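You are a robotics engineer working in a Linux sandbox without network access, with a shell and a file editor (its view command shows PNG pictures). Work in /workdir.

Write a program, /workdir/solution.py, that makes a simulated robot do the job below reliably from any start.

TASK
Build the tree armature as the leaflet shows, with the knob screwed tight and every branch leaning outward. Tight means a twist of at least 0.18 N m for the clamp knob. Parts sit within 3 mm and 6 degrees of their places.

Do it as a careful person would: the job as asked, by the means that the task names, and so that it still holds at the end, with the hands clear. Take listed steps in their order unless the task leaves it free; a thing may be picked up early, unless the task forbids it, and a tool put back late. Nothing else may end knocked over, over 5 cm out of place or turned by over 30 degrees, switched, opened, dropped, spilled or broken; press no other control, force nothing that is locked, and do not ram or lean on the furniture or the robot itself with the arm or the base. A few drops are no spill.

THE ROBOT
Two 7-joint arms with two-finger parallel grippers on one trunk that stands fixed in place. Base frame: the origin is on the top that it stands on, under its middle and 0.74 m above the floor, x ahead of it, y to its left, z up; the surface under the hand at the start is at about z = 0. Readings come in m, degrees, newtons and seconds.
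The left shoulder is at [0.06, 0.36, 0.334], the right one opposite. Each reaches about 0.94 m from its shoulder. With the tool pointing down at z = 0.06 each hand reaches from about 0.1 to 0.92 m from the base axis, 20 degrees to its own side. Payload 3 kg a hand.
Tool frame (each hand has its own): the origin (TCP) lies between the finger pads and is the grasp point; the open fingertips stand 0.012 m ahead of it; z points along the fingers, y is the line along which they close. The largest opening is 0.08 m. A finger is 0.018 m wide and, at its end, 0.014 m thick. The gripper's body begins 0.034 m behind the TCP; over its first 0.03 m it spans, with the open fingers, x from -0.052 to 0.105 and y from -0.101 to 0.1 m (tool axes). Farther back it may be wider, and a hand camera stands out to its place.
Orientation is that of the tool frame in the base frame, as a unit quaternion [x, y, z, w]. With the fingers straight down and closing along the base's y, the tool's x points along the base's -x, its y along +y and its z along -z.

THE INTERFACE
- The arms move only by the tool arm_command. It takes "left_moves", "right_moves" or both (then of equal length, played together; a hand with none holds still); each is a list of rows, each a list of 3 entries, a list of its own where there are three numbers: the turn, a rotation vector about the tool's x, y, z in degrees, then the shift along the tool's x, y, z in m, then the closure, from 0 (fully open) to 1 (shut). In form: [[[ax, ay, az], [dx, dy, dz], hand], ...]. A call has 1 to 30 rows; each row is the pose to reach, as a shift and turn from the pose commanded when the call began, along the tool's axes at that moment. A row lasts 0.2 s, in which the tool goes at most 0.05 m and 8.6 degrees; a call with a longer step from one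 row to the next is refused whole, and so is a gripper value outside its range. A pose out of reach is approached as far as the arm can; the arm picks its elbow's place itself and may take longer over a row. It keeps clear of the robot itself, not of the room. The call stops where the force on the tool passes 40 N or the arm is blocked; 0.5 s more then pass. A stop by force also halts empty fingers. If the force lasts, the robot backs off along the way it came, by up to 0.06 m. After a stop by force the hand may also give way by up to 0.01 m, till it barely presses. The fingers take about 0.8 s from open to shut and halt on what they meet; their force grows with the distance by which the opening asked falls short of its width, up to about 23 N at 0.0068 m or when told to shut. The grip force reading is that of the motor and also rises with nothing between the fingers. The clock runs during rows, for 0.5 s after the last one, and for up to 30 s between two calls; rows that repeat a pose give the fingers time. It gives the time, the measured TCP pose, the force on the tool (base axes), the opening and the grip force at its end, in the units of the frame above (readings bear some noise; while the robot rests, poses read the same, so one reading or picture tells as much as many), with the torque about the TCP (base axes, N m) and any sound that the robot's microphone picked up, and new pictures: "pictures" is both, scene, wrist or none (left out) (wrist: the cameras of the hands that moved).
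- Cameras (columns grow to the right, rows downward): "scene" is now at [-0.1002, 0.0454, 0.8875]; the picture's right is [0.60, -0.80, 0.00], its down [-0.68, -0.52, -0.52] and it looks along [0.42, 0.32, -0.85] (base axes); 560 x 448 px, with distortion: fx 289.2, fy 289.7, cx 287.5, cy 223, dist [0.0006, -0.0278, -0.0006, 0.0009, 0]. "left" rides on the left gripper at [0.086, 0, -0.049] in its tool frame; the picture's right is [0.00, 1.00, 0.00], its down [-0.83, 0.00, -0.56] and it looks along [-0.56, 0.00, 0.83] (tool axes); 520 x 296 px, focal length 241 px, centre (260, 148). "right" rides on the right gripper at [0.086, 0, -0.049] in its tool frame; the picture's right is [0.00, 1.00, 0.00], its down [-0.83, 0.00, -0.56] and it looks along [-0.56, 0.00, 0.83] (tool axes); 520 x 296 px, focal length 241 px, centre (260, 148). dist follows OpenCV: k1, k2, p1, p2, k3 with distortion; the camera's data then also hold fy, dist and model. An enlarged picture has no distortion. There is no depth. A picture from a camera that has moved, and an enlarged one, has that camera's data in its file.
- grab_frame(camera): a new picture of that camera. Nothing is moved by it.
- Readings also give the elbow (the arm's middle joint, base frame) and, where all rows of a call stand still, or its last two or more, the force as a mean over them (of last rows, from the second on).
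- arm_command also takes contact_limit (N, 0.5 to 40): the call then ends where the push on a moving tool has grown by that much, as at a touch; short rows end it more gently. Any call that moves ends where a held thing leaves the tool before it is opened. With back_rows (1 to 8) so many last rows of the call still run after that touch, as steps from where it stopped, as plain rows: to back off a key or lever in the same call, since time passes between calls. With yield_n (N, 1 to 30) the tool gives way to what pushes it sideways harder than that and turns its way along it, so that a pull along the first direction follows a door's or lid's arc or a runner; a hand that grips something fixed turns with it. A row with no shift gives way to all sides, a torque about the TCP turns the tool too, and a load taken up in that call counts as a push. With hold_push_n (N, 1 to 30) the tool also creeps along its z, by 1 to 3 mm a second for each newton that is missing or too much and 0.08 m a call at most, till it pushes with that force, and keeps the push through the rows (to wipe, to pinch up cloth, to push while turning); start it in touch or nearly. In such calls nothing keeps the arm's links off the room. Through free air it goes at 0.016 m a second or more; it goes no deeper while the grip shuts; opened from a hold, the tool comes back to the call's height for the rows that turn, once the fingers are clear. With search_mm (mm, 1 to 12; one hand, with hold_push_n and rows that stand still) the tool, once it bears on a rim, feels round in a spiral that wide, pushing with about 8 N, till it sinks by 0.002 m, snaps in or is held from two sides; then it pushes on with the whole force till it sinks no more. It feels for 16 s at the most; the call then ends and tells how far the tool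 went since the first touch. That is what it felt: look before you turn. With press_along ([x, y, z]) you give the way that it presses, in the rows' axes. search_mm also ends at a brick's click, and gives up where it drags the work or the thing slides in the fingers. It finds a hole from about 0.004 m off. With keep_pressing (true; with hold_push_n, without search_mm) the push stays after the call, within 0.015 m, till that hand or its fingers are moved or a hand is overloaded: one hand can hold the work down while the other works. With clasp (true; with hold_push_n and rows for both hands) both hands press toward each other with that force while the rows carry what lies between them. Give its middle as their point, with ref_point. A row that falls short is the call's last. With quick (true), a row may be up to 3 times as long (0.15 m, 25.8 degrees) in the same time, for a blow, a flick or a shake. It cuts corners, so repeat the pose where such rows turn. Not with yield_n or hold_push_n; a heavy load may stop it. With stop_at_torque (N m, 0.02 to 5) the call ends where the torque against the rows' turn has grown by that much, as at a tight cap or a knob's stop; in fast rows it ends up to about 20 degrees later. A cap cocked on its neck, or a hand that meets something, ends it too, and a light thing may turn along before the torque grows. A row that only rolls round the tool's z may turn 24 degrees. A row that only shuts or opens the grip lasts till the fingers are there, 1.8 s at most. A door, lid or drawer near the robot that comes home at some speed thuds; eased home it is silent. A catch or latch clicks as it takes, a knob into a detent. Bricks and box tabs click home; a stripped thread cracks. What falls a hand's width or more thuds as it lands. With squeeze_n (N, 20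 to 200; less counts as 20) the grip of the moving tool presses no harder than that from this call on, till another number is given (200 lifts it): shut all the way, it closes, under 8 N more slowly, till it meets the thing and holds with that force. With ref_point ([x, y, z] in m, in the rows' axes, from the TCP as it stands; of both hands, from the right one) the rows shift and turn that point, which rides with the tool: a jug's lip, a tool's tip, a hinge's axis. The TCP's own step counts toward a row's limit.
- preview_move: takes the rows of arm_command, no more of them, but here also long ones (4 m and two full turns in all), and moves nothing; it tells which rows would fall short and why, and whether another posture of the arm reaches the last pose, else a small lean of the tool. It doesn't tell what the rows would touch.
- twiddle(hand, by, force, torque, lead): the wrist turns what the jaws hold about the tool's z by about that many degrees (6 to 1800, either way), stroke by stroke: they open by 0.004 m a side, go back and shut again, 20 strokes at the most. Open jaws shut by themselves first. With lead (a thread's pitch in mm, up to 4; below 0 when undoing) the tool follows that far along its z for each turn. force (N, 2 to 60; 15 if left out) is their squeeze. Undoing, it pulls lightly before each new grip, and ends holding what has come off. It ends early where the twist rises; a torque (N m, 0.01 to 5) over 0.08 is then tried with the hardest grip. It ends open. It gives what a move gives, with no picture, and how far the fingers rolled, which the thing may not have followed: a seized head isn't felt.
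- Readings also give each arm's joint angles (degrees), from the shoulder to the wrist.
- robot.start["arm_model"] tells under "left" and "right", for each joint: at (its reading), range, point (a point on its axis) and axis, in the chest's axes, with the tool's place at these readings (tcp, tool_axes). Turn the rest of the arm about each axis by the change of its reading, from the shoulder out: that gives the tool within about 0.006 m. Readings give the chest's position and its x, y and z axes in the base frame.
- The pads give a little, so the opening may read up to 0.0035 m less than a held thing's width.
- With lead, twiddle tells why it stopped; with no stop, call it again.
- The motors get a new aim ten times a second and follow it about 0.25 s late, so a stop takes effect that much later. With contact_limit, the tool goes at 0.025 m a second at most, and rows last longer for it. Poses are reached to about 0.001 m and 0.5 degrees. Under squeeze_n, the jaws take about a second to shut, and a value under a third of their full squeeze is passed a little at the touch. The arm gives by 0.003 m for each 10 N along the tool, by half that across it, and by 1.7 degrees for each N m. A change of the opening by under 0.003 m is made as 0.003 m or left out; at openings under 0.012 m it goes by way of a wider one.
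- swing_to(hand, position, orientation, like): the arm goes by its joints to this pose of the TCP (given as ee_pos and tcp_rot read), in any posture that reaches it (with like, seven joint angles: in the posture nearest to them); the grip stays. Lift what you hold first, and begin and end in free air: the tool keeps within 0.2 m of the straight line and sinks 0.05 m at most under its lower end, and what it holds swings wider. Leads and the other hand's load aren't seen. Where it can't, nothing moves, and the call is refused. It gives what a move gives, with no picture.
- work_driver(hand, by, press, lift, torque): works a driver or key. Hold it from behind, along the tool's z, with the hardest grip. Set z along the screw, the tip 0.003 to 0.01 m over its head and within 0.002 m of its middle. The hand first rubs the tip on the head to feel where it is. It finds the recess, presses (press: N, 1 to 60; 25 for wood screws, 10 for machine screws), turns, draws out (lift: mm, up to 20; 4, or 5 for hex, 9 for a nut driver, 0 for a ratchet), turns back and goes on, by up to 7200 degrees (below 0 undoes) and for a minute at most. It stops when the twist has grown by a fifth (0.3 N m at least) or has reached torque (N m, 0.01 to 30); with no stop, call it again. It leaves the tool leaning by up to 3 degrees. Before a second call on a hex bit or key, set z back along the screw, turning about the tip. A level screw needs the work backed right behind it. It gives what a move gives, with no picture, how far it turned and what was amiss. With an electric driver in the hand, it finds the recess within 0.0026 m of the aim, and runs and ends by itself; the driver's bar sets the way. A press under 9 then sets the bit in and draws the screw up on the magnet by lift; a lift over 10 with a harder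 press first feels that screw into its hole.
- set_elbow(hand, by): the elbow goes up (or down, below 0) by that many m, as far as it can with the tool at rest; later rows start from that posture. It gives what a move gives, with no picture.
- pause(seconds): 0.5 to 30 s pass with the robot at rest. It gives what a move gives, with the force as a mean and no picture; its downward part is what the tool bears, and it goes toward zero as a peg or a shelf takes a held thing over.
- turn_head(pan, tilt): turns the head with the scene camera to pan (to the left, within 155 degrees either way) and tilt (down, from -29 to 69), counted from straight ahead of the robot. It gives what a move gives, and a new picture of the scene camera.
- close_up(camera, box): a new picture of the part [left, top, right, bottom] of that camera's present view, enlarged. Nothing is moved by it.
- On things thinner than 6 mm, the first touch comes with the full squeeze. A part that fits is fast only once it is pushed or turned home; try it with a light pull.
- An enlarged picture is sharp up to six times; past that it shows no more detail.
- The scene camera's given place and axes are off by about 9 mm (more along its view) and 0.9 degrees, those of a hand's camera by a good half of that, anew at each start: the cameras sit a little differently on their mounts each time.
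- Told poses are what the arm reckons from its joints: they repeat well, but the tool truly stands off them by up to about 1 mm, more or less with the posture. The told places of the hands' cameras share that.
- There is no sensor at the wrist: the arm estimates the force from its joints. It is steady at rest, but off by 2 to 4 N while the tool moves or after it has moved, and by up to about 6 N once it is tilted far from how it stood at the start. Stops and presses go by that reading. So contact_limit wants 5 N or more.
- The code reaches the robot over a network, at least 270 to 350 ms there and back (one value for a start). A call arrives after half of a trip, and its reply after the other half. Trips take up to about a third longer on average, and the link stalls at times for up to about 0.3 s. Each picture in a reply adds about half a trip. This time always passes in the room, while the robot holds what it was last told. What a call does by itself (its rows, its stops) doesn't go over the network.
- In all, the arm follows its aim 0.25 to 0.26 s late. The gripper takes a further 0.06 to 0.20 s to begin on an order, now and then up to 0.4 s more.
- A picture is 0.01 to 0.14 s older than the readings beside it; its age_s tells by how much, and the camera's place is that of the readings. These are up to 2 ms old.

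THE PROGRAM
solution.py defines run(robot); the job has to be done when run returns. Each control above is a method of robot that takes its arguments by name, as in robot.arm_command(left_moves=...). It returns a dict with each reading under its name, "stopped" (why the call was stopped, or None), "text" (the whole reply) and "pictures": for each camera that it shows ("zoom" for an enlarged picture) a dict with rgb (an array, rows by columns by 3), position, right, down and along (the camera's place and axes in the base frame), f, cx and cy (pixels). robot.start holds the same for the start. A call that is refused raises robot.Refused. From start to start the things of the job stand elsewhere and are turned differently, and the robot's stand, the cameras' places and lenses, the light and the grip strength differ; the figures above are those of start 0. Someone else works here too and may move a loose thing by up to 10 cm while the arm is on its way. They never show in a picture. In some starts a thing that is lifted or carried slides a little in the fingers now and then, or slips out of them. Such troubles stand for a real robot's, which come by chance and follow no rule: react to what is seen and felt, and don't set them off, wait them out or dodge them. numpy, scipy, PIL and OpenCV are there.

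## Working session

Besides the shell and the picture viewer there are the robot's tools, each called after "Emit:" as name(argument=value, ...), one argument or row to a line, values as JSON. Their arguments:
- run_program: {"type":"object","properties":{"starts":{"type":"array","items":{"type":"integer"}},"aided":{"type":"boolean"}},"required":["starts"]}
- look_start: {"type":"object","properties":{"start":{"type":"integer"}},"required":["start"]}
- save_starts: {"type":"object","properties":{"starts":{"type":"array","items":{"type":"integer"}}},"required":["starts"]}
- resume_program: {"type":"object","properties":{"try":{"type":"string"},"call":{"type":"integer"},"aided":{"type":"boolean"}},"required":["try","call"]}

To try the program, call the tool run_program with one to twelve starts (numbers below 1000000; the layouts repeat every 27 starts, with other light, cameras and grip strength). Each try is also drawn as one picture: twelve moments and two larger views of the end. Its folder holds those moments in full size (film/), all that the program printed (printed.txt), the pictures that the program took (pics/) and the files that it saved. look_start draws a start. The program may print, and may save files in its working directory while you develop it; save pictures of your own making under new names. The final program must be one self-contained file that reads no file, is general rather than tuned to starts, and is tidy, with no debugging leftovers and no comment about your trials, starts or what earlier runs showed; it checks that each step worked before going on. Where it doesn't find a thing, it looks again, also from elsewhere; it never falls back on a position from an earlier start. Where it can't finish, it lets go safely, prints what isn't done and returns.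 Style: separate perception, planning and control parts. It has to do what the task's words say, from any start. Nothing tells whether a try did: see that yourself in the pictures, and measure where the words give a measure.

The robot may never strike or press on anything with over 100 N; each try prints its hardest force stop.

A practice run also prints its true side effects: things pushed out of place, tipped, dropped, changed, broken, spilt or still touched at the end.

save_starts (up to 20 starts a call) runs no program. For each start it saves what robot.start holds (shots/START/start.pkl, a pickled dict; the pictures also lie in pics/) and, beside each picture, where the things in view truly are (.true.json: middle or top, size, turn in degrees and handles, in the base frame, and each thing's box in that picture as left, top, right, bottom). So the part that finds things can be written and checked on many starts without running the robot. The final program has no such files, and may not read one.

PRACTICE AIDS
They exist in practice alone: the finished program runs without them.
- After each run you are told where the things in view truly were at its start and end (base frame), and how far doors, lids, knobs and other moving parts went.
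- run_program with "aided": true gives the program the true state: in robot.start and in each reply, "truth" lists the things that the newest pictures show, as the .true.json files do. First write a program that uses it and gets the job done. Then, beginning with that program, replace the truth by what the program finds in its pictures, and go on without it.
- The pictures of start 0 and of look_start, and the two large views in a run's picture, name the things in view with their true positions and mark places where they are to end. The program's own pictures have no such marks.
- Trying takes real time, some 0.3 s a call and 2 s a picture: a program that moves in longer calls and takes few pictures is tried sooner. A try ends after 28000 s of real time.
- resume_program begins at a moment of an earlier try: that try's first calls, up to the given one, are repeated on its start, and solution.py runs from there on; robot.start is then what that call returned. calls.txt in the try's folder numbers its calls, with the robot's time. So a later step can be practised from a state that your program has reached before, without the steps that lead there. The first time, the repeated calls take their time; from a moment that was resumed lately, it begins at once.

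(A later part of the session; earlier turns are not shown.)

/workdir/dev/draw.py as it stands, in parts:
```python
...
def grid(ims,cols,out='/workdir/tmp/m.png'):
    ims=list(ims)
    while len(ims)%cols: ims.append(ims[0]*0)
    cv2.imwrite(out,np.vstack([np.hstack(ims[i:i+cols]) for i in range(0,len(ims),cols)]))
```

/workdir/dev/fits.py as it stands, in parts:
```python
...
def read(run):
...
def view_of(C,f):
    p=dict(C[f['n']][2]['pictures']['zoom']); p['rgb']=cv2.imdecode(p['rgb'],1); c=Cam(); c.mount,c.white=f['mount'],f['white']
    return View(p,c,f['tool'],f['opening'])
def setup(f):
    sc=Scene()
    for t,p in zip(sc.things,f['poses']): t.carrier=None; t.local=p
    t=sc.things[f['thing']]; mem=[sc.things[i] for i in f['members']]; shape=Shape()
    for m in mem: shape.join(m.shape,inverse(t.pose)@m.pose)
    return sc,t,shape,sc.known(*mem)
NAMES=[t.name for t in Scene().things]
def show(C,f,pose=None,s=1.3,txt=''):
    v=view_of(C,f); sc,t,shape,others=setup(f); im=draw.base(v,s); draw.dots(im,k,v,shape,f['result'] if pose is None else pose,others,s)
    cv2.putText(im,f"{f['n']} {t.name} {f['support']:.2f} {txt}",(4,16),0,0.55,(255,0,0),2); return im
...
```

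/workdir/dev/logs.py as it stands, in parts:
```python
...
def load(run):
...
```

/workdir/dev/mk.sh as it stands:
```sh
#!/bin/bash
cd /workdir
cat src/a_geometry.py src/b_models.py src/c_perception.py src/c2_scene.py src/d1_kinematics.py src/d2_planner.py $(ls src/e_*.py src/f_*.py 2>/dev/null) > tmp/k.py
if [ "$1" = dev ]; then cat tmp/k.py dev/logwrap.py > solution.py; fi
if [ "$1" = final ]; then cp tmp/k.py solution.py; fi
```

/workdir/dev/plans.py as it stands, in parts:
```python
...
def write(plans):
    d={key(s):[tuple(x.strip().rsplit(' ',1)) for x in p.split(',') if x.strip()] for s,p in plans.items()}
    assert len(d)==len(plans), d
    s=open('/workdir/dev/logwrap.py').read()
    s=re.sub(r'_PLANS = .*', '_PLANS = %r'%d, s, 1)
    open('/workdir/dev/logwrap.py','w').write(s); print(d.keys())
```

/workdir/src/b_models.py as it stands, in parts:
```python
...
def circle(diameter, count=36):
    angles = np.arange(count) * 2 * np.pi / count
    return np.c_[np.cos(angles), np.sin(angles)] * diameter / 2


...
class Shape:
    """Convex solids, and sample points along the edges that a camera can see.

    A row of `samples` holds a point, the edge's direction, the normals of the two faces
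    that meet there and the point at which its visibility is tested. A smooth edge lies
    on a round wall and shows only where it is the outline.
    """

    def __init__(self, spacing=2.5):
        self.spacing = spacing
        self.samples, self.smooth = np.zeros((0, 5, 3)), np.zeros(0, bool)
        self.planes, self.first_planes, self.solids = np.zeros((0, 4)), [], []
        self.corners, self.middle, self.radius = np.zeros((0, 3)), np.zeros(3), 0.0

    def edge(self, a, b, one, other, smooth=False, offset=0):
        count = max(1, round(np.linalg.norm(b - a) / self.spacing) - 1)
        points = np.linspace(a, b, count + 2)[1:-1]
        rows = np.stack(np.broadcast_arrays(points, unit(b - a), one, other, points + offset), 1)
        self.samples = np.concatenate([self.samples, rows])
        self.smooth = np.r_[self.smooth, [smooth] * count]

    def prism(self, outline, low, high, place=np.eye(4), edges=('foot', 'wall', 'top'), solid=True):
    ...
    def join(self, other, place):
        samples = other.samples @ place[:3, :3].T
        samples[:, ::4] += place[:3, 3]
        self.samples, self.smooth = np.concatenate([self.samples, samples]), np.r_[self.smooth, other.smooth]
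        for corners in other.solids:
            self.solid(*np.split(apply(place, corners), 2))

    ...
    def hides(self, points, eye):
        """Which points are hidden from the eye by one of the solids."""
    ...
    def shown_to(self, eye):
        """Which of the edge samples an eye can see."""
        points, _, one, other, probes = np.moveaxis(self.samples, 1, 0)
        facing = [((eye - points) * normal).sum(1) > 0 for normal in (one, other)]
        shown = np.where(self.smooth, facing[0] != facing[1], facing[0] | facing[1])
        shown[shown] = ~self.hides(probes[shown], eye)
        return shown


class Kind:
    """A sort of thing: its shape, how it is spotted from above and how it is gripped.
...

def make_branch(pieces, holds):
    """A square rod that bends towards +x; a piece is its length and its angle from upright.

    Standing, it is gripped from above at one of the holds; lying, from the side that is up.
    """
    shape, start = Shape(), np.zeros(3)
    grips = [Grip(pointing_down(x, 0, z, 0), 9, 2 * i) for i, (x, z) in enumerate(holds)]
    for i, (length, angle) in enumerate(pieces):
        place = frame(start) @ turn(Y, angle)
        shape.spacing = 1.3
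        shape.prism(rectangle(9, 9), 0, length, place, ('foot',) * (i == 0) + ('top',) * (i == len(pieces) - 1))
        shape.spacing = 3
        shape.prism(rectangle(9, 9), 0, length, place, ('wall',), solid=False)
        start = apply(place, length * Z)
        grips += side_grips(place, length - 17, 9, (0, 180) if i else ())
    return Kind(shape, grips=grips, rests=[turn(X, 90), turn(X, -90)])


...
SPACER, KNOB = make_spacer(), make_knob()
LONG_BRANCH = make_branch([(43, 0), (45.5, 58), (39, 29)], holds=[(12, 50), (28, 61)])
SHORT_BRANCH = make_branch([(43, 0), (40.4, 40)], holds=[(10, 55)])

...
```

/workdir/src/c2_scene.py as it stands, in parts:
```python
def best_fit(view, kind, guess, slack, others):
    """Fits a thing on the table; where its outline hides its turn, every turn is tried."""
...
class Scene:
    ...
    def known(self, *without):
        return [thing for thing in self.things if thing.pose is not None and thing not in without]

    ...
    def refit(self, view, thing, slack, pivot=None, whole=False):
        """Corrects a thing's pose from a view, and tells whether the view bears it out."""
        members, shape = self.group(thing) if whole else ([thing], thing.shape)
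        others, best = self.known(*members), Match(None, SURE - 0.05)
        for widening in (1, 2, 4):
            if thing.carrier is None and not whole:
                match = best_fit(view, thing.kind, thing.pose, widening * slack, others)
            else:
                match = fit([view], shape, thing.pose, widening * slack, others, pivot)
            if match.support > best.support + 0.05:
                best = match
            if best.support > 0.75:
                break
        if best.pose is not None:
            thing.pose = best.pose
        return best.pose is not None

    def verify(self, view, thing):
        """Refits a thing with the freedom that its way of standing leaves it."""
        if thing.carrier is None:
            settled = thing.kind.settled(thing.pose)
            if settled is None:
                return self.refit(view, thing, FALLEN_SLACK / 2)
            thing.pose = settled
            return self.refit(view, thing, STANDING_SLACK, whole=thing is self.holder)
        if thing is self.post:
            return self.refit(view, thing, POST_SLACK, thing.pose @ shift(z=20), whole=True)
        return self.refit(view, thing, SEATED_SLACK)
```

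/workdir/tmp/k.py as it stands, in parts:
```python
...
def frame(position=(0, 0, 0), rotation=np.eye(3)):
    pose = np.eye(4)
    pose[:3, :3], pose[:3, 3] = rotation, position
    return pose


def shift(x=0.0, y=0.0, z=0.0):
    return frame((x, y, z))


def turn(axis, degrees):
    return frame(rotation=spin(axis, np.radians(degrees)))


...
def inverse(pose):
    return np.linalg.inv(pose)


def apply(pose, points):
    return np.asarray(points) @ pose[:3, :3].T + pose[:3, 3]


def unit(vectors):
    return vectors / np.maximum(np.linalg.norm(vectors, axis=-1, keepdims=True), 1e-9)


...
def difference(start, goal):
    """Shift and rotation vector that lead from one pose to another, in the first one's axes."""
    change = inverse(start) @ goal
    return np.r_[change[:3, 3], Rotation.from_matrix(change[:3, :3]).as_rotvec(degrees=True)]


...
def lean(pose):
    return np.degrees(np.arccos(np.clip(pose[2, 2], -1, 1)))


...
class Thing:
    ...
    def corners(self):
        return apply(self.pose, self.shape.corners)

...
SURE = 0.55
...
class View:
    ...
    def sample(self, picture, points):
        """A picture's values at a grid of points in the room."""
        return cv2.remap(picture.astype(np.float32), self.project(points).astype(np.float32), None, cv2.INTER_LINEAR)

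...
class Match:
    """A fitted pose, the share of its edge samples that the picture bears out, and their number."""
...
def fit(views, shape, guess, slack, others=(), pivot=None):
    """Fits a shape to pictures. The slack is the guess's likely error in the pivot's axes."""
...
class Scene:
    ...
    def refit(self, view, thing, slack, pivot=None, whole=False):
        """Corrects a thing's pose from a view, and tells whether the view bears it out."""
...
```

View /workdir/tmp/m.png

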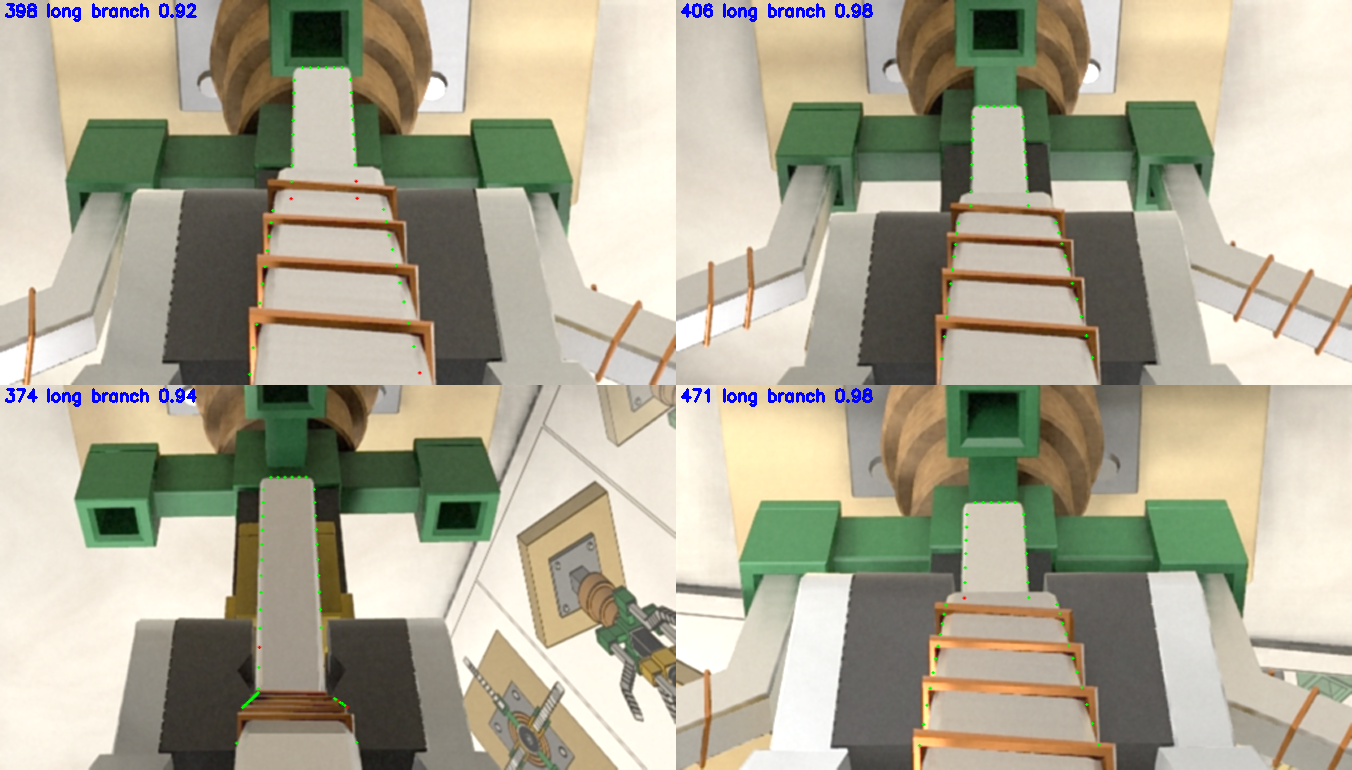

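```bash
cd /workdir/dev; cat > tmp1.py <<'E'
from fits import *
import pickle
out=[]
for run in sorted(glob.glob('/workdir/runs/018_*')):
    C,F=read(os.path.basename(run))
    for f in F:
        if f['n']<0 or not f.get('held'): continue
        sc,t,shape,others=setup(f)
        if 'branch' not in t.name and 'post' not in t.name: continue
        T=[x for x in C[f['n']][2].get('truth') or [] if x['name']==t.name or (t.name=='post' and 'post' in x['name'])]
        key=lambda x:1000*np.array(x.get('centre',x.get('middle')))
        if not T: continue
        x=min(T,key=lambda x:np.linalg.norm(key(x)-t.middle))
        pre=apply(inverse(t.pose),key(x))-shape.middle; post=apply(inverse(f['result']),key(x))-shape.middle
        toolx=(inverse(t.pose)@f['tool'])[:3,0]
        print(run[-8:],f['n'],t.name[:5],'camx %+.0f tilt %2.0f'%(toolx[0],180-lean(f['tool'])),'pre',pre,'post',post,'true tilt',x.get('tilt'),'fit lean %.1f %.1f'%(lean(t.pose),difference(t.pose,f['result'])[4]),'foot %.1f'%(1000*x['foot_top_z'][0]-t.corners[:,2].min()) if 'foot_top_z' in x else '', '%.2f'%f['support'])
E
python tmp1.py | cut -c1-200
```

```text
8_start0 91 post camx -0 tilt 15 pre [-0.5 -0.9  1.6] post [-0.2 -1.7  0.2] true tilt 0 fit lean 0.1 -0.3 foot 1.0 0.96
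8_start1 81 post camx -0 tilt  1 pre [-0.5 -0.4  1.2] post [-1.2 -0.5 -0.1] true tilt 0 fit lean 0.3 -0.2 foot 1.6 0.99
8_start2 159 post camx -0 tilt  0 pre [-0.8 -0.2 -1.1] post [-0.9 -1.2 -0.3] true tilt 0 fit lean 0.2 0.2 foot -1.6 0.95
8_start2 419 long  camx +1 tilt  0 pre [ 4.3  0.1 -1.7] post [ 1.1 -1.6  3. ] true tilt 6 fit lean 0.1 7.4 foot -4.0 0.76
8_start2 447 long  camx +1 tilt  2 pre [ 0.1  0.  -1.5] post [-0.3 -0.6 -0.4] true tilt 3 fit lean 2.3 1.6 foot -1.5 0.95
8_start2 471 long  camx +1 tilt  1 pre [ 0.2 -0.2 -1.4] post [-0.3 -0.7 -0.6] true tilt 1 fit lean 0.5 1.3 foot -0.6 0.80
8_start2 496 long  camx +1 tilt  0 pre [ 0.1 -0.8 -2. ] post [-0.6 -1.2 -1.3] true tilt 0 fit lean 0.3 1.4 foot -1.1 0.85
8_start2 521 short camx +1 tilt 17 pre [ 0.3 -0.2 -0.3] post [ 0.2 -0.9 -1.2] true tilt 2 fit lean 1.4 -0.3 foot -0.5 0.94
8_start2 545 short camx +1 tilt  0 pre [0.3 0.3 0.1] post [ 0.1 -0.4 -1. ] true tilt 1 fit lean 0.5 -1.8 foot -0.6 0.90
8_start3 99 post camx +0 tilt 15 pre [0.1 1.1 1.3] post [0.3 0.6 1.4] true tilt 0 fit lean 0.2 0.1 foot 1.7 0.98
_start36 81 post camx +0 tilt  0 pre [ 0.2 -0.8  1. ] post [ 0.1 -0.9  1.6] true tilt 0 fit lean 0.1 0.0 foot 0.5 0.95
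_start36 88 post camx +0 tilt  2 pre [ 0.7 -0.7  2.7] post [0.6 0.  2.4] true tilt 2 fit lean 0.4 -0.0 foot 1.1 0.99
_start38 99 post camx +0 tilt 15 pre [ 0.7 -0.5  1.5] post [ 0.5 -0.3  2.5] true tilt 0 fit lean 0.1 -0.0 foot 0.9 0.90
_start38 106 post camx +0 tilt 15 pre [ 0.  -0.5  2.7] post [ 0.1 -0.8  3.2] true tilt 0 fit lean 0.1 0.0 foot 2.1 0.89
_start38 390 long  camx +1 tilt  1 pre [  5.2  -1.2 -10.6] post [-7.8 -1.1 -9.4] true tilt 5 fit lean 0.6 -3.4 foot -12.8 0.58
_start38 398 long  camx +1 tilt  4 pre [-6.3 -0.2 -8.4] post [-8.7 -0.4 -8.2] true tilt 2 fit lean 0.9 -2.7 foot -8.9 0.82
_start38 406 long  camx +1 tilt  7 pre [-9.7 -0.5 -7.4] post [-12.2  -0.8  -4.7] true tilt 3 fit lean 1.1 7.7 foot -9.0 0.90
_start38 414 long  camx +1 tilt  2 pre [-11.9  -0.8  -5.5] post [-11.5  -0.7  -6.3] true tilt 3 fit lean 0.7 0.5 foot -6.9 0.93
_start39 356 long  camx +1 tilt  1 pre [0.1 0.1 0.2] post [-3.3 -0.  -2.2] true tilt 1 fit lean 0.9 1.4 foot 0.8 1.00
_start39 364 long  camx +1 tilt  2 pre [-3.7  0.5 -2.7] post [-4.2  0.4 -4. ] true tilt 2 fit lean 0.2 -0.7 foot -2.9 0.96
_start39 372 long  camx +1 tilt  1 pre [-4.3  0.2 -4.2] post [-4.8  0.2 -5.3] true tilt 0 fit lean 0.3 0.9 foot -3.5 1.00
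_start39 380 long  camx +1 tilt  1 pre [-4.5  0.4 -5.4] post [-5.1  0.4 -6.3] true tilt 0 fit lean 0.3 0.7 foot -4.8 0.97
_start39 388 long  camx +1 tilt  2 pre [-5.3  0.2 -5.1] post [-5.7  0.2 -6. ] true tilt 0 fit lean 0.3 0.3 foot -5.4 1.00
_start39 396 long  camx +1 tilt  3 pre [-5.2  0.3 -6.5] post [-5.4  0.3 -7. ] true tilt 0 fit lean 0.2 0.8 foot -5.9 1.00
_start39 404 long  camx +1 tilt  3 pre [-6.3  0.2 -6.9] post [-6.5  0.2 -7.3] true tilt 1 fit lean 0.7 1.3 foot -7.4 0.97
8_start4 99 post camx -0 tilt 15 pre [ 0.5 -0.   1.1] post [-0.1 -0.5  0.5] true tilt 0 fit lean 0.0 0.0 foot 1.5 1.00
8_start4 391 long  camx +1 tilt  0 pre [ 0.3 -0.2  0.9] post [-0.3 -0.8  0.5] true tilt 1 fit lean 0.5 0.4 foot 0.7 0.92
8_start4 416 long  camx +1 tilt  2 pre [ 0.1 -0.1  0.1] post [-1.  -0.5  0.3] true tilt 3 fit lean 1.7 1.1 foot -0.2 0.90
8_start4 464 long  camx +1 tilt  1 pre [1.  1.  0.2] post [-0.4  0.3  1.5] true tilt 2 fit lean 0.5 0.8 foot 0.1 0.91
8_start4 499 long  camx +1 tilt  1 pre [ 0.2 -0.4 -0.4] post [-0.6 -0.6 -0.8] true tilt 0 fit lean 0.6 1.3 foot 0.1 0.91
8_start4 525 short camx +1 tilt 15 pre [-0.  -0.3  0.6] post [-0.3 -0.9  0.6] true tilt 1 fit lean 0.7 0.3 foot 0.2 1.00
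8_start4 550 short camx +1 tilt  0 pre [ 0.1 -0.1 -0.1] post [ 0.1 -0.6  0.3] true tilt 1 fit lean 0.5 -0.3 foot 0.3 0.97
8_start6 99 post camx -0 tilt 15 pre [ 0.1 -0.7  1.3] post [-0.3 -0.5  0.6] true tilt 1 fit lean 0.2 -0.1 foot 0.7 0.83
8_start6 315 long  camx +1 tilt  0 pre [ 0.6 -0.3  0.1] post [-0.2 -0.4  1.5] true tilt 1 fit lean 0.5 1.9 foot 1.0 1.00
8_start6 340 long  camx +1 tilt  1 pre [ 0.6 -0.4  0.5] post [-0.4 -0.4  1.9] true tilt 2 fit lean 1.7 2.2 foot 0.2 0.87
8_start6 365 long  camx +1 tilt  1 pre [-0.2  0.5 -0.6] post [-0.4  0.2 -0.3] true tilt 1 fit lean 0.5 -0.1 foot 0.2 0.78
8_start6 389 long  camx +1 tilt 17 pre [ 1.1 -0.2 -0.3] post [ 0.3 -0.2  2.5] true tilt 2 fit lean 2.5 2.4 foot 0.8 0.90
8_start6 413 short camx +1 tilt 16 pre [ 0.7 -0.3  0.4] post [-0.1 -0.4 -1.4] true tilt 1 fit lean 0.8 -0.8 foot 1.1 0.82
8_start6 437 short camx +1 tilt 15 pre [0.7 0.6 0.9] post [ 0.1  0.7 -0. ] true tilt 1 fit lean 0.4 0.3 foot 0.3 0.76
8_start7 134 post camx -0 tilt  0 pre [0.4 0.1 1.5] post [ 0.2 -1.   2.4] true tilt 0 fit lean 0.1 -0.0 foot 0.9 0.84
8_start8 81 post camx -0 tilt 15 pre [-0.3 -0.2  1.4] post [-0.  -0.4  1.6] true tilt 0 fit lean 0.1 0.1 foot 0.8 0.93
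8_start8 349 long  camx +1 tilt  1 pre [ 0.2 -0.3  0.5] post [-1.1 -0.3  1.2] true tilt 1 fit lean 1.2 1.6 foot 1.0 0.76
8_start8 374 long  camx +1 tilt  1 pre [-0.3 -0.   1.3] post [-0.4  0.   3. ] true tilt 2 fit lean 1.2 1.5 foot 0.6 0.94
8_start8 398 long  camx +1 tilt 15 pre [ 1.5 -0.8 -5.5] post [-2.5 -0.6 -3. ] true tilt 4 fit lean 1.0 -3.6 foot -6.7 0.92
8_start8 406 long  camx +1 tilt 12 pre [-2.4 -0.5 -2.7] post [-3.  -0.3 -2.8] true tilt 0 fit lean 0.3 0.7 foot -1.9 0.98
8_start8 414 long  camx +1 tilt 12 pre [-3.  -0.5 -3. ] post [-3.3 -0.6 -3.2] true tilt 1 fit lean 0.2 0.4 foot -3.2 0.98
8_start8 422 long  camx +1 tilt 13 pre [-4.   0.1 -3.3] post [-4.2  0.  -3.7] true tilt 1 fit lean 0.2 0.3 foot -3.5 0.93
8_start8 430 long  camx +1 tilt 13 pre [-4.6 -0.7 -3.2] post [-3.8 -0.7 -2.8] true tilt 2 fit lean 0.3 2.6 foot -3.4 0.96
8_start8 438 long  camx +1 tilt 15 pre [-3.9  0.2 -3.1] post [-3.5  0.2 -3.3] true tilt 0 fit lean 0.4 0.5 foot -2.5 0.98
8_start8 446 long  camx +1 tilt 16 pre [-3.1  0.3 -2.8] post [-3.   0.2 -3. ] true tilt 0 fit lean 0.5 0.5 foot -2.2 0.97
8_start8 471 long  camx +1 tilt 15 pre [1.1 0.3 0.4] post [-0.3  0.4  2. ] true tilt 0 fit lean 0.3 1.9 foot 1.2 0.98
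8_start8 496 short camx +1 tilt  1 pre [-1.1  0.4  1.4] post [-1.2  0.9  1.5] true tilt 1 fit lean 0.6 1.0 foot 1.0 0.98
```

```bash
cd /workdir/dev; cat > tmp1.py <<'E'
from fits import *
ims=[]
for run,n,nm in [('018_start8',452,'long'),('018_start8',502,'short'),('018_start8',496,'short'),('018_start8',387,'long')]:
    C,F=read(run); f=[f for f in F if f['n']==n and nm in NAMES[f['thing']]][-1]
    p=cv2.imdecode(C[n][2]['pictures']['zoom']['rgb'],1); ims.append(cv2.resize(p,None,fx=1.4,fy=1.4,interpolation=cv2.INTER_CUBIC))
draw.grid(ims,2)
E
python tmp1.py; cat draw.py
```

```text
import cv2, numpy as np
def base(view,s=1.5):
    im=np.exp(view.image)-10; im=im/np.percentile(im,97)
    return cv2.resize(np.uint8(255*np.clip(im[:,:,::-1],0,1)**0.7),None,fx=s,fy=s,interpolation=cv2.INTER_CUBIC)
def dots(im,k,view,shape,pose,others=(),s=1.5,col=(0,255,0)):
    P,D=k.visible_samples(view,shape,pose,others)
    if not len(P): return
    pix,nr,_=k.linearise(view,pose,(P,D),pose); sc=view.scale(k.apply(pose,P.mean(0)))
    off,st=k.nearest_edges(view,pix,nr,max(1,0.25*sc),max(4,1.8*sc)); ok=(st>0.35)&(np.abs(off)<0.8+0.15*sc)
    for u,o in zip(pix,ok): cv2.circle(im,tuple(int(a) for a in((u+0.5)*s-0.5)*16),15,col if o else (0,0,255),-1,cv2.LINE_AA,4)
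def grid(ims,cols,out='/workdir/tmp/m.png'):
    ims=list(ims)
    while len(ims)%cols: ims.append(ims[0]*0)
    cv2.imwrite(out,np.vstack([np.hstack(ims[i:i+cols]) for i in range(0,len(ims),cols)]))
```

View /workdir/tmp/m.png

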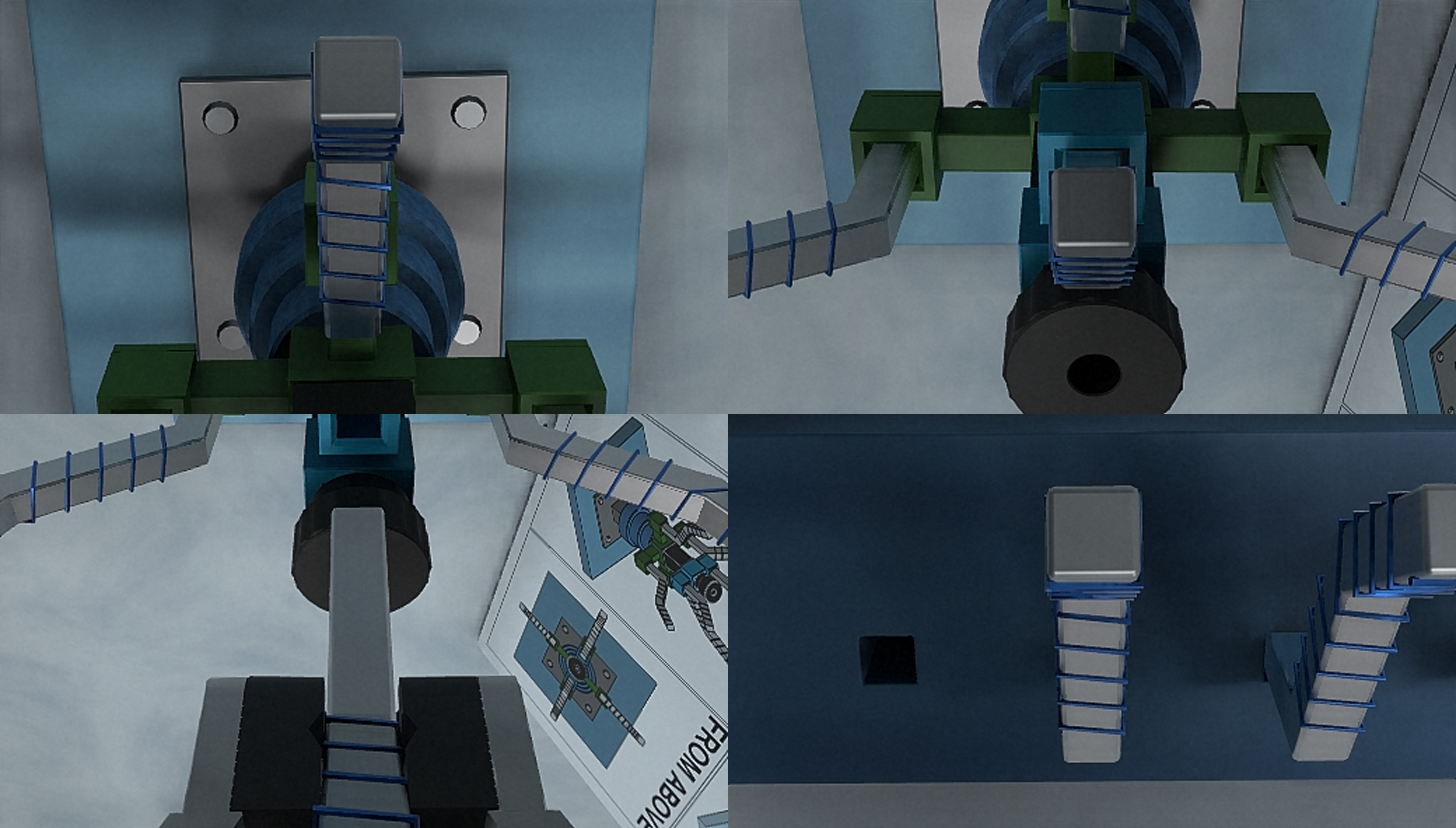

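```bash
cd /workdir/dev; cat > tmp1.py <<'E'
from fits import *
import pickle
from scipy.signal import find_peaks
P={'long branch':[(43, 0), (45.5, 58), (39, 29)],'short branch':[(43, 0), (40.4, 40)]}
def places(name):
    start=np.zeros(3)
    for l,a in P[name]:
        pl=frame(start)@turn(Y,a); yield pl,l; start=apply(pl,l*Z)
keep=[]
for run in ['018_start8','018_start6','018_start4','018_start2','018_start39','018_start38']:
    C,F=read(run)
    for f in F:
        if f['n']<0 or 'branch' not in NAMES[f['thing']]: continue
        T=[x for x in C[f['n']][2].get('truth') or [] if x['name']==NAMES[f['thing']]]
        keep.append((run,f,C[f['n']][2]['pictures']['zoom'],T))
pickle.dump(keep,open('/workdir/tmp/branchviews.pkl','wb'))
cnt={}
for run,f,p,T in keep:
    if run in('018_start39','018_start38') or f['support']<0.7: continue
    C={f['n']:(0,0,{'pictures':{'zoom':p}})}; v=view_of(C,f); sc,t,shape,others=setup(f)
    pose=t.pose if f['held'] else f['result']
    for i,(pl,l) in enumerate(places(t.name)):
        if not i: continue
        for side in (1,-1):
            nrm=(pose@pl)[:3,0]*side; mid=apply(pose@pl,[0,0,l/2]); c=unit(v.pose[:3,3]-mid)@nrm
            if c<0.25: continue
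            key=(t.name,i,side,f['held']); cnt[key]=cnt.get(key,0)+1
            if cnt[key]>5: continue
            row=[]
            for y in (-3,3):
                s=np.arange(0,l,0.1); pts=apply(pose@pl,np.c_[0*s+side*4.85,0*s+y,s])[None]
                L=v.sample(v.image,pts)[0]; w=L[:,0]-L[:,2]; pk=find_peaks(w,prominence=0.2,distance=20)[0]; row.append(s[pk])
            print(key,'cos %.2f'%c,*row)
E
python tmp1.py | sort | cut -c1-200
```

```text
('long branch', 1, -1, False) cos 0.40 [19.2 27.9 37.1] [20.4 29.7 38.5]
('long branch', 1, -1, False) cos 0.41 [ 8.8 17.  25.3 33.2] [10.  18.1 26.3 34.1 37.6]
('long branch', 1, -1, False) cos 0.41 [ 9.8 17.9 26.  33.9 39.4] [10.5 19.  27.1 35.1 39.2]
('long branch', 1, -1, False) cos 0.48 [10.1 18.3 26.7 34.8 43.1] [11.1 19.5 27.9 36.1 44.3]
('long branch', 1, -1, False) cos 0.50 [ 9.7 18.  26.  34.3 42. ] [10.7 18.9 26.9 35.1 43. ]
('long branch', 2, -1, False) cos 0.40 [ 4.   9.3 17.2 25.  33. ] [10.6 18.5 26.2 34.1]
('long branch', 2, -1, False) cos 0.43 [33.7] [35.8]
('long branch', 2, -1, False) cos 0.64 [] []
('long branch', 2, -1, False) cos 0.79 [33.6] [35.1]
('long branch', 2, -1, False) cos 0.95 [] [35.2]
('long branch', 2, 1, True) cos 0.39 [ 8.8 20. ] [ 7.5 19. ]
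('long branch', 2, 1, True) cos 0.40 [ 0.5  9.6 18.2 26.7] [ 8.5 17.3 25.7]
('long branch', 2, 1, True) cos 0.42 [ 7.5 16.1 24.8] [ 6.6 15.2 23.8]
('long branch', 2, 1, True) cos 0.78 [] []
('long branch', 2, 1, True) cos 0.79 [] []
('short branch', 1, -1, False) cos 0.40 [ 8.  15.9 23.7 31.7] [ 9.  17.1 24.9 32.8]
('short branch', 1, -1, False) cos 0.40 [ 8.  15.9 23.9 31.7] [ 9.1 17.1 25.  32.9]
('short branch', 1, -1, False) cos 0.41 [ 7.7 15.8 23.7 31.6] [ 9.  17.  24.9 32.8]
('short branch', 1, -1, False) cos 0.41 [ 7.7 15.9 23.9 31.7] [ 9.  16.9 24.9 32.9]
('short branch', 1, -1, False) cos 0.41 [ 8.  15.9 24.  31.7] [ 9.2 17.  25.  32.9]
('short branch', 1, 1, True) cos 0.27 [ 5.9 15.4 24.1 33.7] [ 3.5 14.1 23.  32.2]
('short branch', 1, 1, True) cos 0.42 [ 3.6 12.2 20.8 29.7] [ 2.4 11.3 20.4 29. ]
('short branch', 1, 1, True) cos 0.43 [ 4.5 12.9 21.7 29.9] [ 2.9 11.9 20.3 29. ]
```

```bash
cd /workdir && cp -r src tmp/src_018 && python - <<'E'
import re
p='src/b_models.py'; s=open(p).read()
s=s.replace('''    that meet there and the point at which its visibility is tested. A smooth edge lies
    on a round wall and shows only where it is the outline.
    """

    def __init__(self, spacing=2.5):
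        self.spacing = spacing
        self.samples, self.smooth = np.zeros((0, 5, 3)), np.zeros(0, bool)
''','''    that meet there and the point at which its visibility is tested. A smooth edge lies
    on a round wall and shows only where it is the outline. Each shows up to a range.
    """

    def __init__(self, spacing=2.5):
        self.spacing, self.range = spacing, np.inf
        self.samples, self.smooth, self.ranges = np.zeros((0, 5, 3)), np.zeros(0, bool), np.zeros(0)
''')
s=s.replace('''        self.smooth = np.r_[self.smooth, [smooth] * count]
''','''        self.smooth, self.ranges = np.r_[self.smooth, [smooth] * count], np.r_[self.ranges, [self.range] * count]
''')
s=s.replace('''        self.samples, self.smooth = np.concatenate([self.samples, samples]), np.r_[self.smooth, other.smooth]
''','''        self.samples = np.concatenate([self.samples, samples])
        self.smooth, self.ranges = np.r_[self.smooth, other.smooth], np.r_[self.ranges, other.ranges]
''')
s=s.replace('''        shown[shown] = ~self.hides(probes[shown], eye)
''','''        shown &= np.linalg.norm(eye - points, axis=1) < self.ranges
        shown[shown] = ~self.hides(probes[shown], eye)
''')
s=s.replace('''def make_branch(pieces, holds):
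    """A square rod that bends towards +x; a piece is its length and its angle from upright.

''','''def make_branch(pieces, holds, wires):
    """A square rod that bends towards +x; a piece is its length and its angle from upright.

    The wires cross the outer face of the last piece, and tell how deep it sits in the fingers.
''')
s=s.replace('''    return Kind(shape, grips=grips, rests=[turn(X, 90), turn(X, -90)])''','''    shape.spacing, shape.range = 2, 110
    for z in wires:
        shape.prism(circle(0.7, 10), -4.5, 4.5, place @ shift(4.85, 0, z) @ turn(X, 79), ('wall',), solid=False)
    return Kind(shape, grips=grips, rests=[turn(X, 90), turn(X, -90)])''')
s=s.replace("holds=[(12, 50), (28, 61)])","holds=[(12, 50), (28, 61)], wires=(7, 15, 23, 31))").replace("holds=[(10, 55)])","holds=[(10, 55)], wires=(4, 12, 20, 28))")
open(p,'w').write(s)
E
dev/mk.sh; cd dev; cat > tmp1.py <<'E'
from fits import *
import pickle
keep=pickle.load(open('/workdir/tmp/branchviews.pkl','rb'))
ims=[]
for run,f,p,T in keep:
    if f['held'] and (run[9:],f['n']) in [('8',349),('8',398),('8',471),('8',496),('39',356),('6',413)]:
        C={f['n']:(0,0,{'pictures':{'zoom':p}})}; sc,t,shape,others=setup(f); ims.append(show(C,f,t.pose,1.3,run))
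draw.grid(ims,2)
E
python tmp1.py
```

```text
(no output)
```

View /workdir/tmp/m.png

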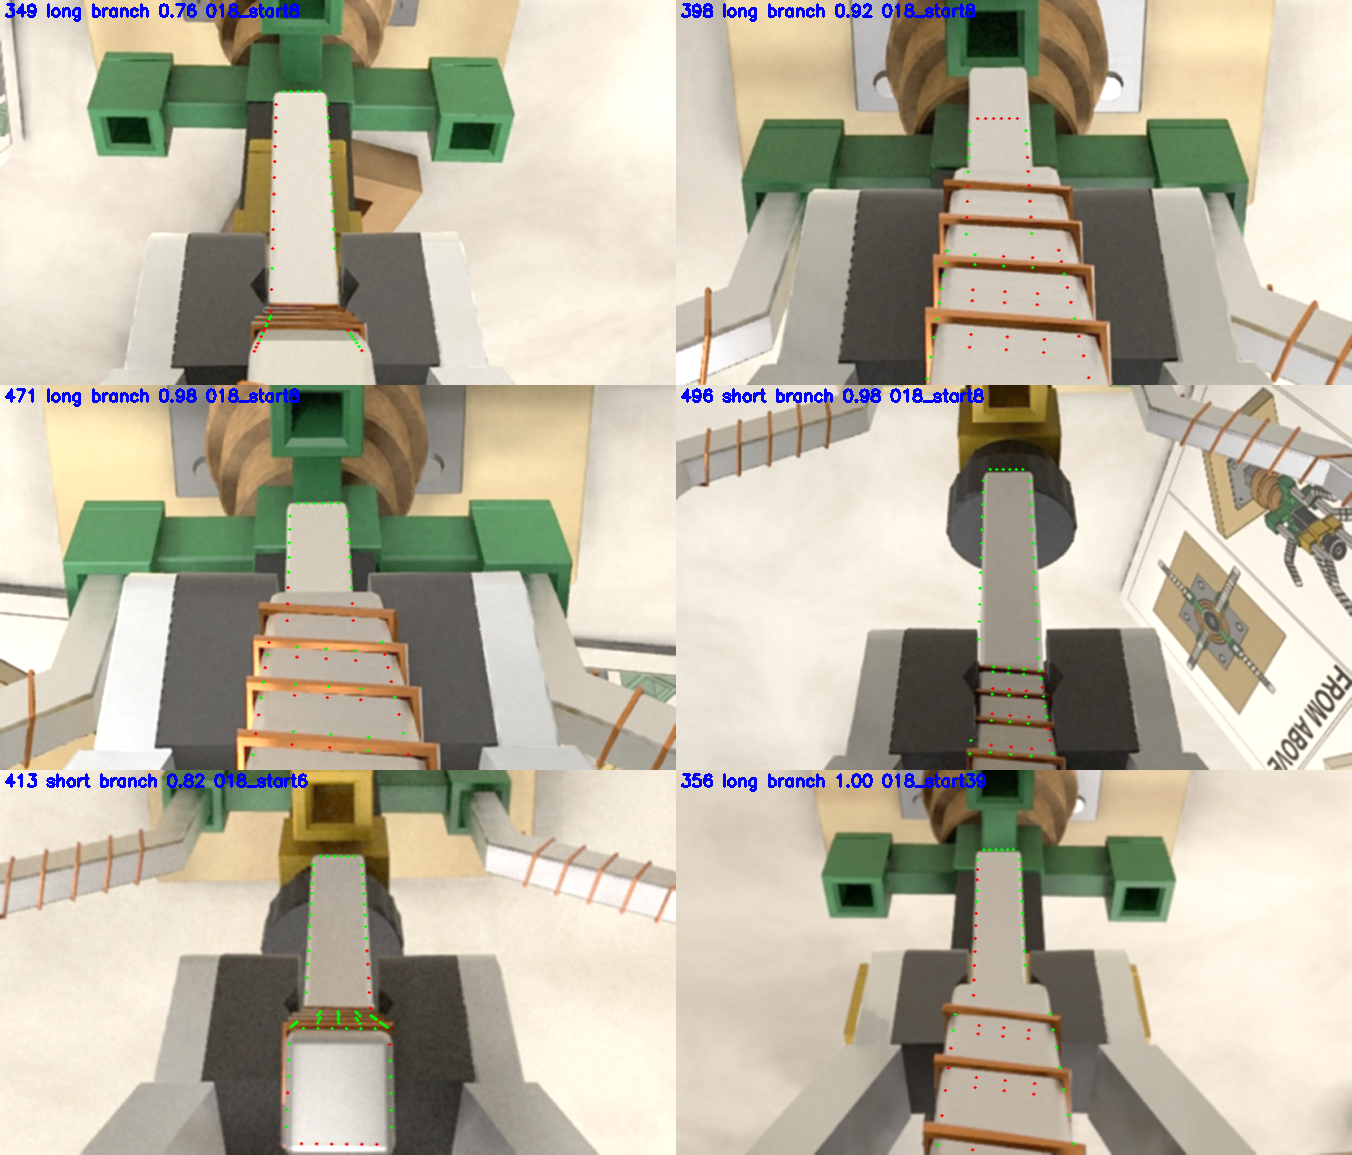

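```bash
cd /workdir && cp tmp/src_018/b_models.py src/ && dev/mk.sh; cd dev; cat > tmp1.py <<'E'
from fits import *
import pickle
keep=pickle.load(open('/workdir/tmp/branchviews.pkl','rb'))
cases=[]
for run,f,p,T in keep:
    if f['held'] and not (run[9:]=='38' or (run[9:]=='39' and f['n']>356) or (run[9:]=='8' and 398<=f['n']<450) or (run[9:]=='2' and f['n']==419)):
        C={f['n']:(0,0,{'pictures':{'zoom':p}})}; cases.append((view_of(C,f),f))
rng=np.random.default_rng(0)
for slack in ([1.5,0.8,2,0.7,2.5,2],[0.6,0.8,2.5,0.7,1,2],[0.4,0.8,3,0.7,0.7,2],[0.3,0.8,3,0.7,0.5,2]):
  for slide in (0,3,6,9):
    E=[];S=[]
    for v,f in cases:
        sc,t,shape,others=setup(f); true=t.pose; t.carrier=type('H',(),{'pose':np.eye(4)})()
        t.pose=f['tool']@shift(z=-slide)@inverse(f['tool'])@true
        S.append(sc.refit(v,t,np.array(slack),f['tool'])); E.append(difference(true,t.pose))
    E=np.array(E); print(slack,slide,'ok',sum(S),len(S),'mean',E.mean(0)[[0,1,2,4]],'max',np.abs(E).max(0)[[0,1,2,4]],'n x>1.5',(np.abs(E[:,0])>1.5).sum(),'n z>2',(np.abs(E[:,2])>2).sum())
E
python tmp1.py
```

```text
[1.5, 0.8, 2, 0.7, 2.5, 2] 0 ok 22 22 mean [-0.1  0.   0.1  0.9] max [2.1 0.8 3.  2.4] n x>1.5 1 n z>2 1
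[1.5, 0.8, 2, 0.7, 2.5, 2] 3 ok 22 22 mean [ 1.4  0.1  1.8 -0.1] max [3.1 0.7 3.  2.1] n x>1.5 9 n z>2 9
[1.5, 0.8, 2, 0.7, 2.5, 2] 6 ok 22 22 mean [ 3.4  0.2  3.1 -1.5] max [7.7 0.7 6.5 6.1] n x>1.5 20 n z>2 20
[1.5, 0.8, 2, 0.7, 2.5, 2] 9 ok 22 22 mean [ 5.4  0.2  4.7 -2.8] max [12.6  0.9  9.3  6.4] n x>1.5 22 n z>2 20
[0.6, 0.8, 2.5, 0.7, 1, 2] 0 ok 22 22 mean [-0.2  0.2 -0.5  0.3] max [1.1 1.2 3.5 1.5] n x>1.5 0 n z>2 2
[0.6, 0.8, 2.5, 0.7, 1, 2] 3 ok 22 22 mean [ 0.5  0.1 -0.9  0.2] max [ 5.1  1.2 20.7  1.4] n x>1.5 2 n z>2 5
[0.6, 0.8, 2.5, 0.7, 1, 2] 6 ok 22 22 mean [ 0.8  0.2  0.9 -0.1] max [4.1 1.3 4.4 2.8] n x>1.5 3 n z>2 4
[0.6, 0.8, 2.5, 0.7, 1, 2] 9 ok 21 22 mean [0.7 0.2 1.  0.1] max [ 4.3  1.3 10.   3.5] n x>1.5 8 n z>2 11
[0.4, 0.8, 3, 0.7, 0.7, 2] 0 ok 22 22 mean [-0.   0.2 -0.8  0.2] max [0.8 1.2 4.7 1. ] n x>1.5 0 n z>2 4
[0.4, 0.8, 3, 0.7, 0.7, 2] 3 ok 22 22 mean [ 0.2  0.1 -0.7  0. ] max [1.5 1.2 8.1 1.2] n x>1.5 0 n z>2 6
[0.4, 0.8, 3, 0.7, 0.7, 2] 6 ok 22 22 mean [ 0.4  0.1  0.1 -0.1] max [2.4 1.2 7.6 1.3] n x>1.5 2 n z>2 3
[0.4, 0.8, 3, 0.7, 0.7, 2] 9 ok 21 22 mean [ 0.4  0.2  1.  -0.2] max [3.4 0.9 8.8 1.1] n x>1.5 2 n z>2 5
[0.3, 0.8, 3, 0.7, 0.5, 2] 0 ok 22 22 mean [ 0.1  0.2 -0.7  0.1] max [1.  1.2 4.8 0.5] n x>1.5 0 n z>2 4
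[0.3, 0.8, 3, 0.7, 0.5, 2] 3 ok 22 22 mean [ 0.2  0.2 -0.7 -0. ] max [2.7 1.2 9.5 0.3] n x>1.5 1 n z>2 6
[0.3, 0.8, 3, 0.7, 0.5, 2] 6 ok 22 22 mean [ 0.2  0.2 -0.  -0.1] max [1.8 1.2 7.6 0.7] n x>1.5 1 n z>2 2
[0.3, 0.8, 3, 0.7, 0.5, 2] 9 ok 21 22 mean [ 0.2  0.2  0.9 -0.1] max [3.3 1.3 8.8 0.9] n x>1.5 2 n z>2 5
```

```bash
cd /workdir; sed -i 's/        shape.spacing = 1.3$/        shape.spacing = 1.3 if i else 0.6/' src/b_models.py; dev/mk.sh; cd dev; python - <<'E'
s=open('tmp1.py').read()
s=s.replace("([1.5,0.8,2,0.7,2.5,2],[0.6,0.8,2.5,0.7,1,2],[0.4,0.8,3,0.7,0.7,2],[0.3,0.8,3,0.7,0.5,2])","([0.5,0.8,2.5,0.7,0.8,2],[0.4,0.8,3.5,0.7,0.6,2])")
s=s.replace("(np.abs(E[:,2])>2).sum())","(np.abs(E[:,2])>2).sum(),[(cases[i][1]['n'],round(E[i,2])) for i in np.flatnonzero(np.abs(E[:,2])>2.5)])")
open('tmp1.py','w').write(s)
E
python tmp1.py
```

```text
[0.5, 0.8, 2.5, 0.7, 0.8, 2] 0 ok 22 22 mean [ 0.3  0.2 -1.5  0.2] max [ 7.2  1.2 21.2  0.8] n x>1.5 2 n z>2 3 [(471, -21), (389, -8)]
[0.5, 0.8, 2.5, 0.7, 0.8, 2] 3 ok 22 22 mean [0.4 0.1 0.  0. ] max [1.9 1.3 8.1 1.2] n x>1.5 2 n z>2 2 [(340, 3), (389, -8)]
[0.5, 0.8, 2.5, 0.7, 0.8, 2] 6 ok 21 22 mean [ 0.5  0.1  1.  -0.2] max [2.1 0.7 5.8 2. ] n x>1.5 3 n z>2 3 [(340, 3), (389, 6)]
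[0.5, 0.8, 2.5, 0.7, 0.8, 2] 9 ok 21 22 mean [ 0.8  0.2  0.9 -0.2] max [2.7 1.3 8.7 1.9] n x>1.5 7 n z>2 6 [(496, 3), (365, -7), (389, 9)]
[0.4, 0.8, 3.5, 0.7, 0.6, 2] 0 ok 22 22 mean [ 0.4  0.2 -1.8  0.1] max [ 6.   1.2 23.2  0.4] n x>1.5 2 n z>2 3 [(471, -23), (389, -12)]
[0.4, 0.8, 3.5, 0.7, 0.6, 2] 3 ok 22 22 mean [ 0.5  0.1 -1.2  0. ] max [ 6.6  1.2 22.3  1.9] n x>1.5 3 n z>2 3 [(471, -22), (389, -8)]
[0.4, 0.8, 3.5, 0.7, 0.6, 2] 6 ok 22 22 mean [ 0.2  0.1  0.4 -0.1] max [1.7 0.7 2.  1.5] n x>1.5 1 n z>2 0 []
[0.4, 0.8, 3.5, 0.7, 0.6, 2] 9 ok 22 22 mean [ 0.3  0.1  0.4 -0.2] max [0.7 0.7 1.3 1.2] n x>1.5 0 n z>2 0 []
```

```bash
cd /workdir; python - <<'E'
p='src/c2_scene.py'; s=open(p).read()
old=s[s.index("        others, best = self.known(*members), Match(None, SURE - 0.05)"):s.index("    def verify(")]
new='''        others, best, least = self.known(*members), None, 0
        for widening in (1, 2, 4):
            if thing.carrier is None and not whole:
                match = best_fit(view, thing.kind, thing.pose, widening * slack, others)
            else:
                match = fit([view], shape, thing.pose, widening * slack, others, pivot)
            if match.support > SURE and match.support - 0.08 * widening > least:
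                best, least = match.pose, match.support - 0.08 * widening
            if least > 0.65:
                break
        if best is not None:
            thing.pose = best
        return best is not None

'''
open(p,'w').write(s.replace(old,new))
E
dev/mk.sh; cd dev; python tmp1.py
```

```text
[0.5, 0.8, 2.5, 0.7, 0.8, 2] 0 ok 22 22 mean [-0.1  0.2 -0.2  0.1] max [0.6 1.2 2.3 0.8] n x>1.5 0 n z>2 1 []
[0.5, 0.8, 2.5, 0.7, 0.8, 2] 3 ok 22 22 mean [ 0.2  0.1  0.2 -0.1] max [0.8 1.3 1.9 0.7] n x>1.5 0 n z>2 0 []
[0.5, 0.8, 2.5, 0.7, 0.8, 2] 6 ok 21 22 mean [ 0.3  0.1  0.9 -0.3] max [1.5 0.7 5.8 2. ] n x>1.5 1 n z>2 1 [(389, 6)]
[0.5, 0.8, 2.5, 0.7, 0.8, 2] 9 ok 21 22 mean [ 0.7  0.2  1.2 -0.2] max [2.7 1.3 8.7 1.9] n x>1.5 5 n z>2 3 [(496, 3), (389, 9)]
[0.4, 0.8, 3.5, 0.7, 0.6, 2] 0 ok 22 22 mean [ 0.1  0.3 -0.7  0.1] max [ 3.2  1.2 11.6  0.4] n x>1.5 1 n z>2 2 [(389, -12)]
[0.4, 0.8, 3.5, 0.7, 0.6, 2] 3 ok 22 22 mean [ 0.1  0.2  0.3 -0.1] max [0.5 1.2 3.3 0.5] n x>1.5 0 n z>2 1 [(315, 3)]
[0.4, 0.8, 3.5, 0.7, 0.6, 2] 6 ok 22 22 mean [ 0.2  0.1  0.3 -0.1] max [0.7 0.7 1.5 0.7] n x>1.5 0 n z>2 0 []
[0.4, 0.8, 3.5, 0.7, 0.6, 2] 9 ok 22 22 mean [ 0.3  0.1  0.6 -0.3] max [0.7 0.7 1.3 0.6] n x>1.5 0 n z>2 0 []
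```

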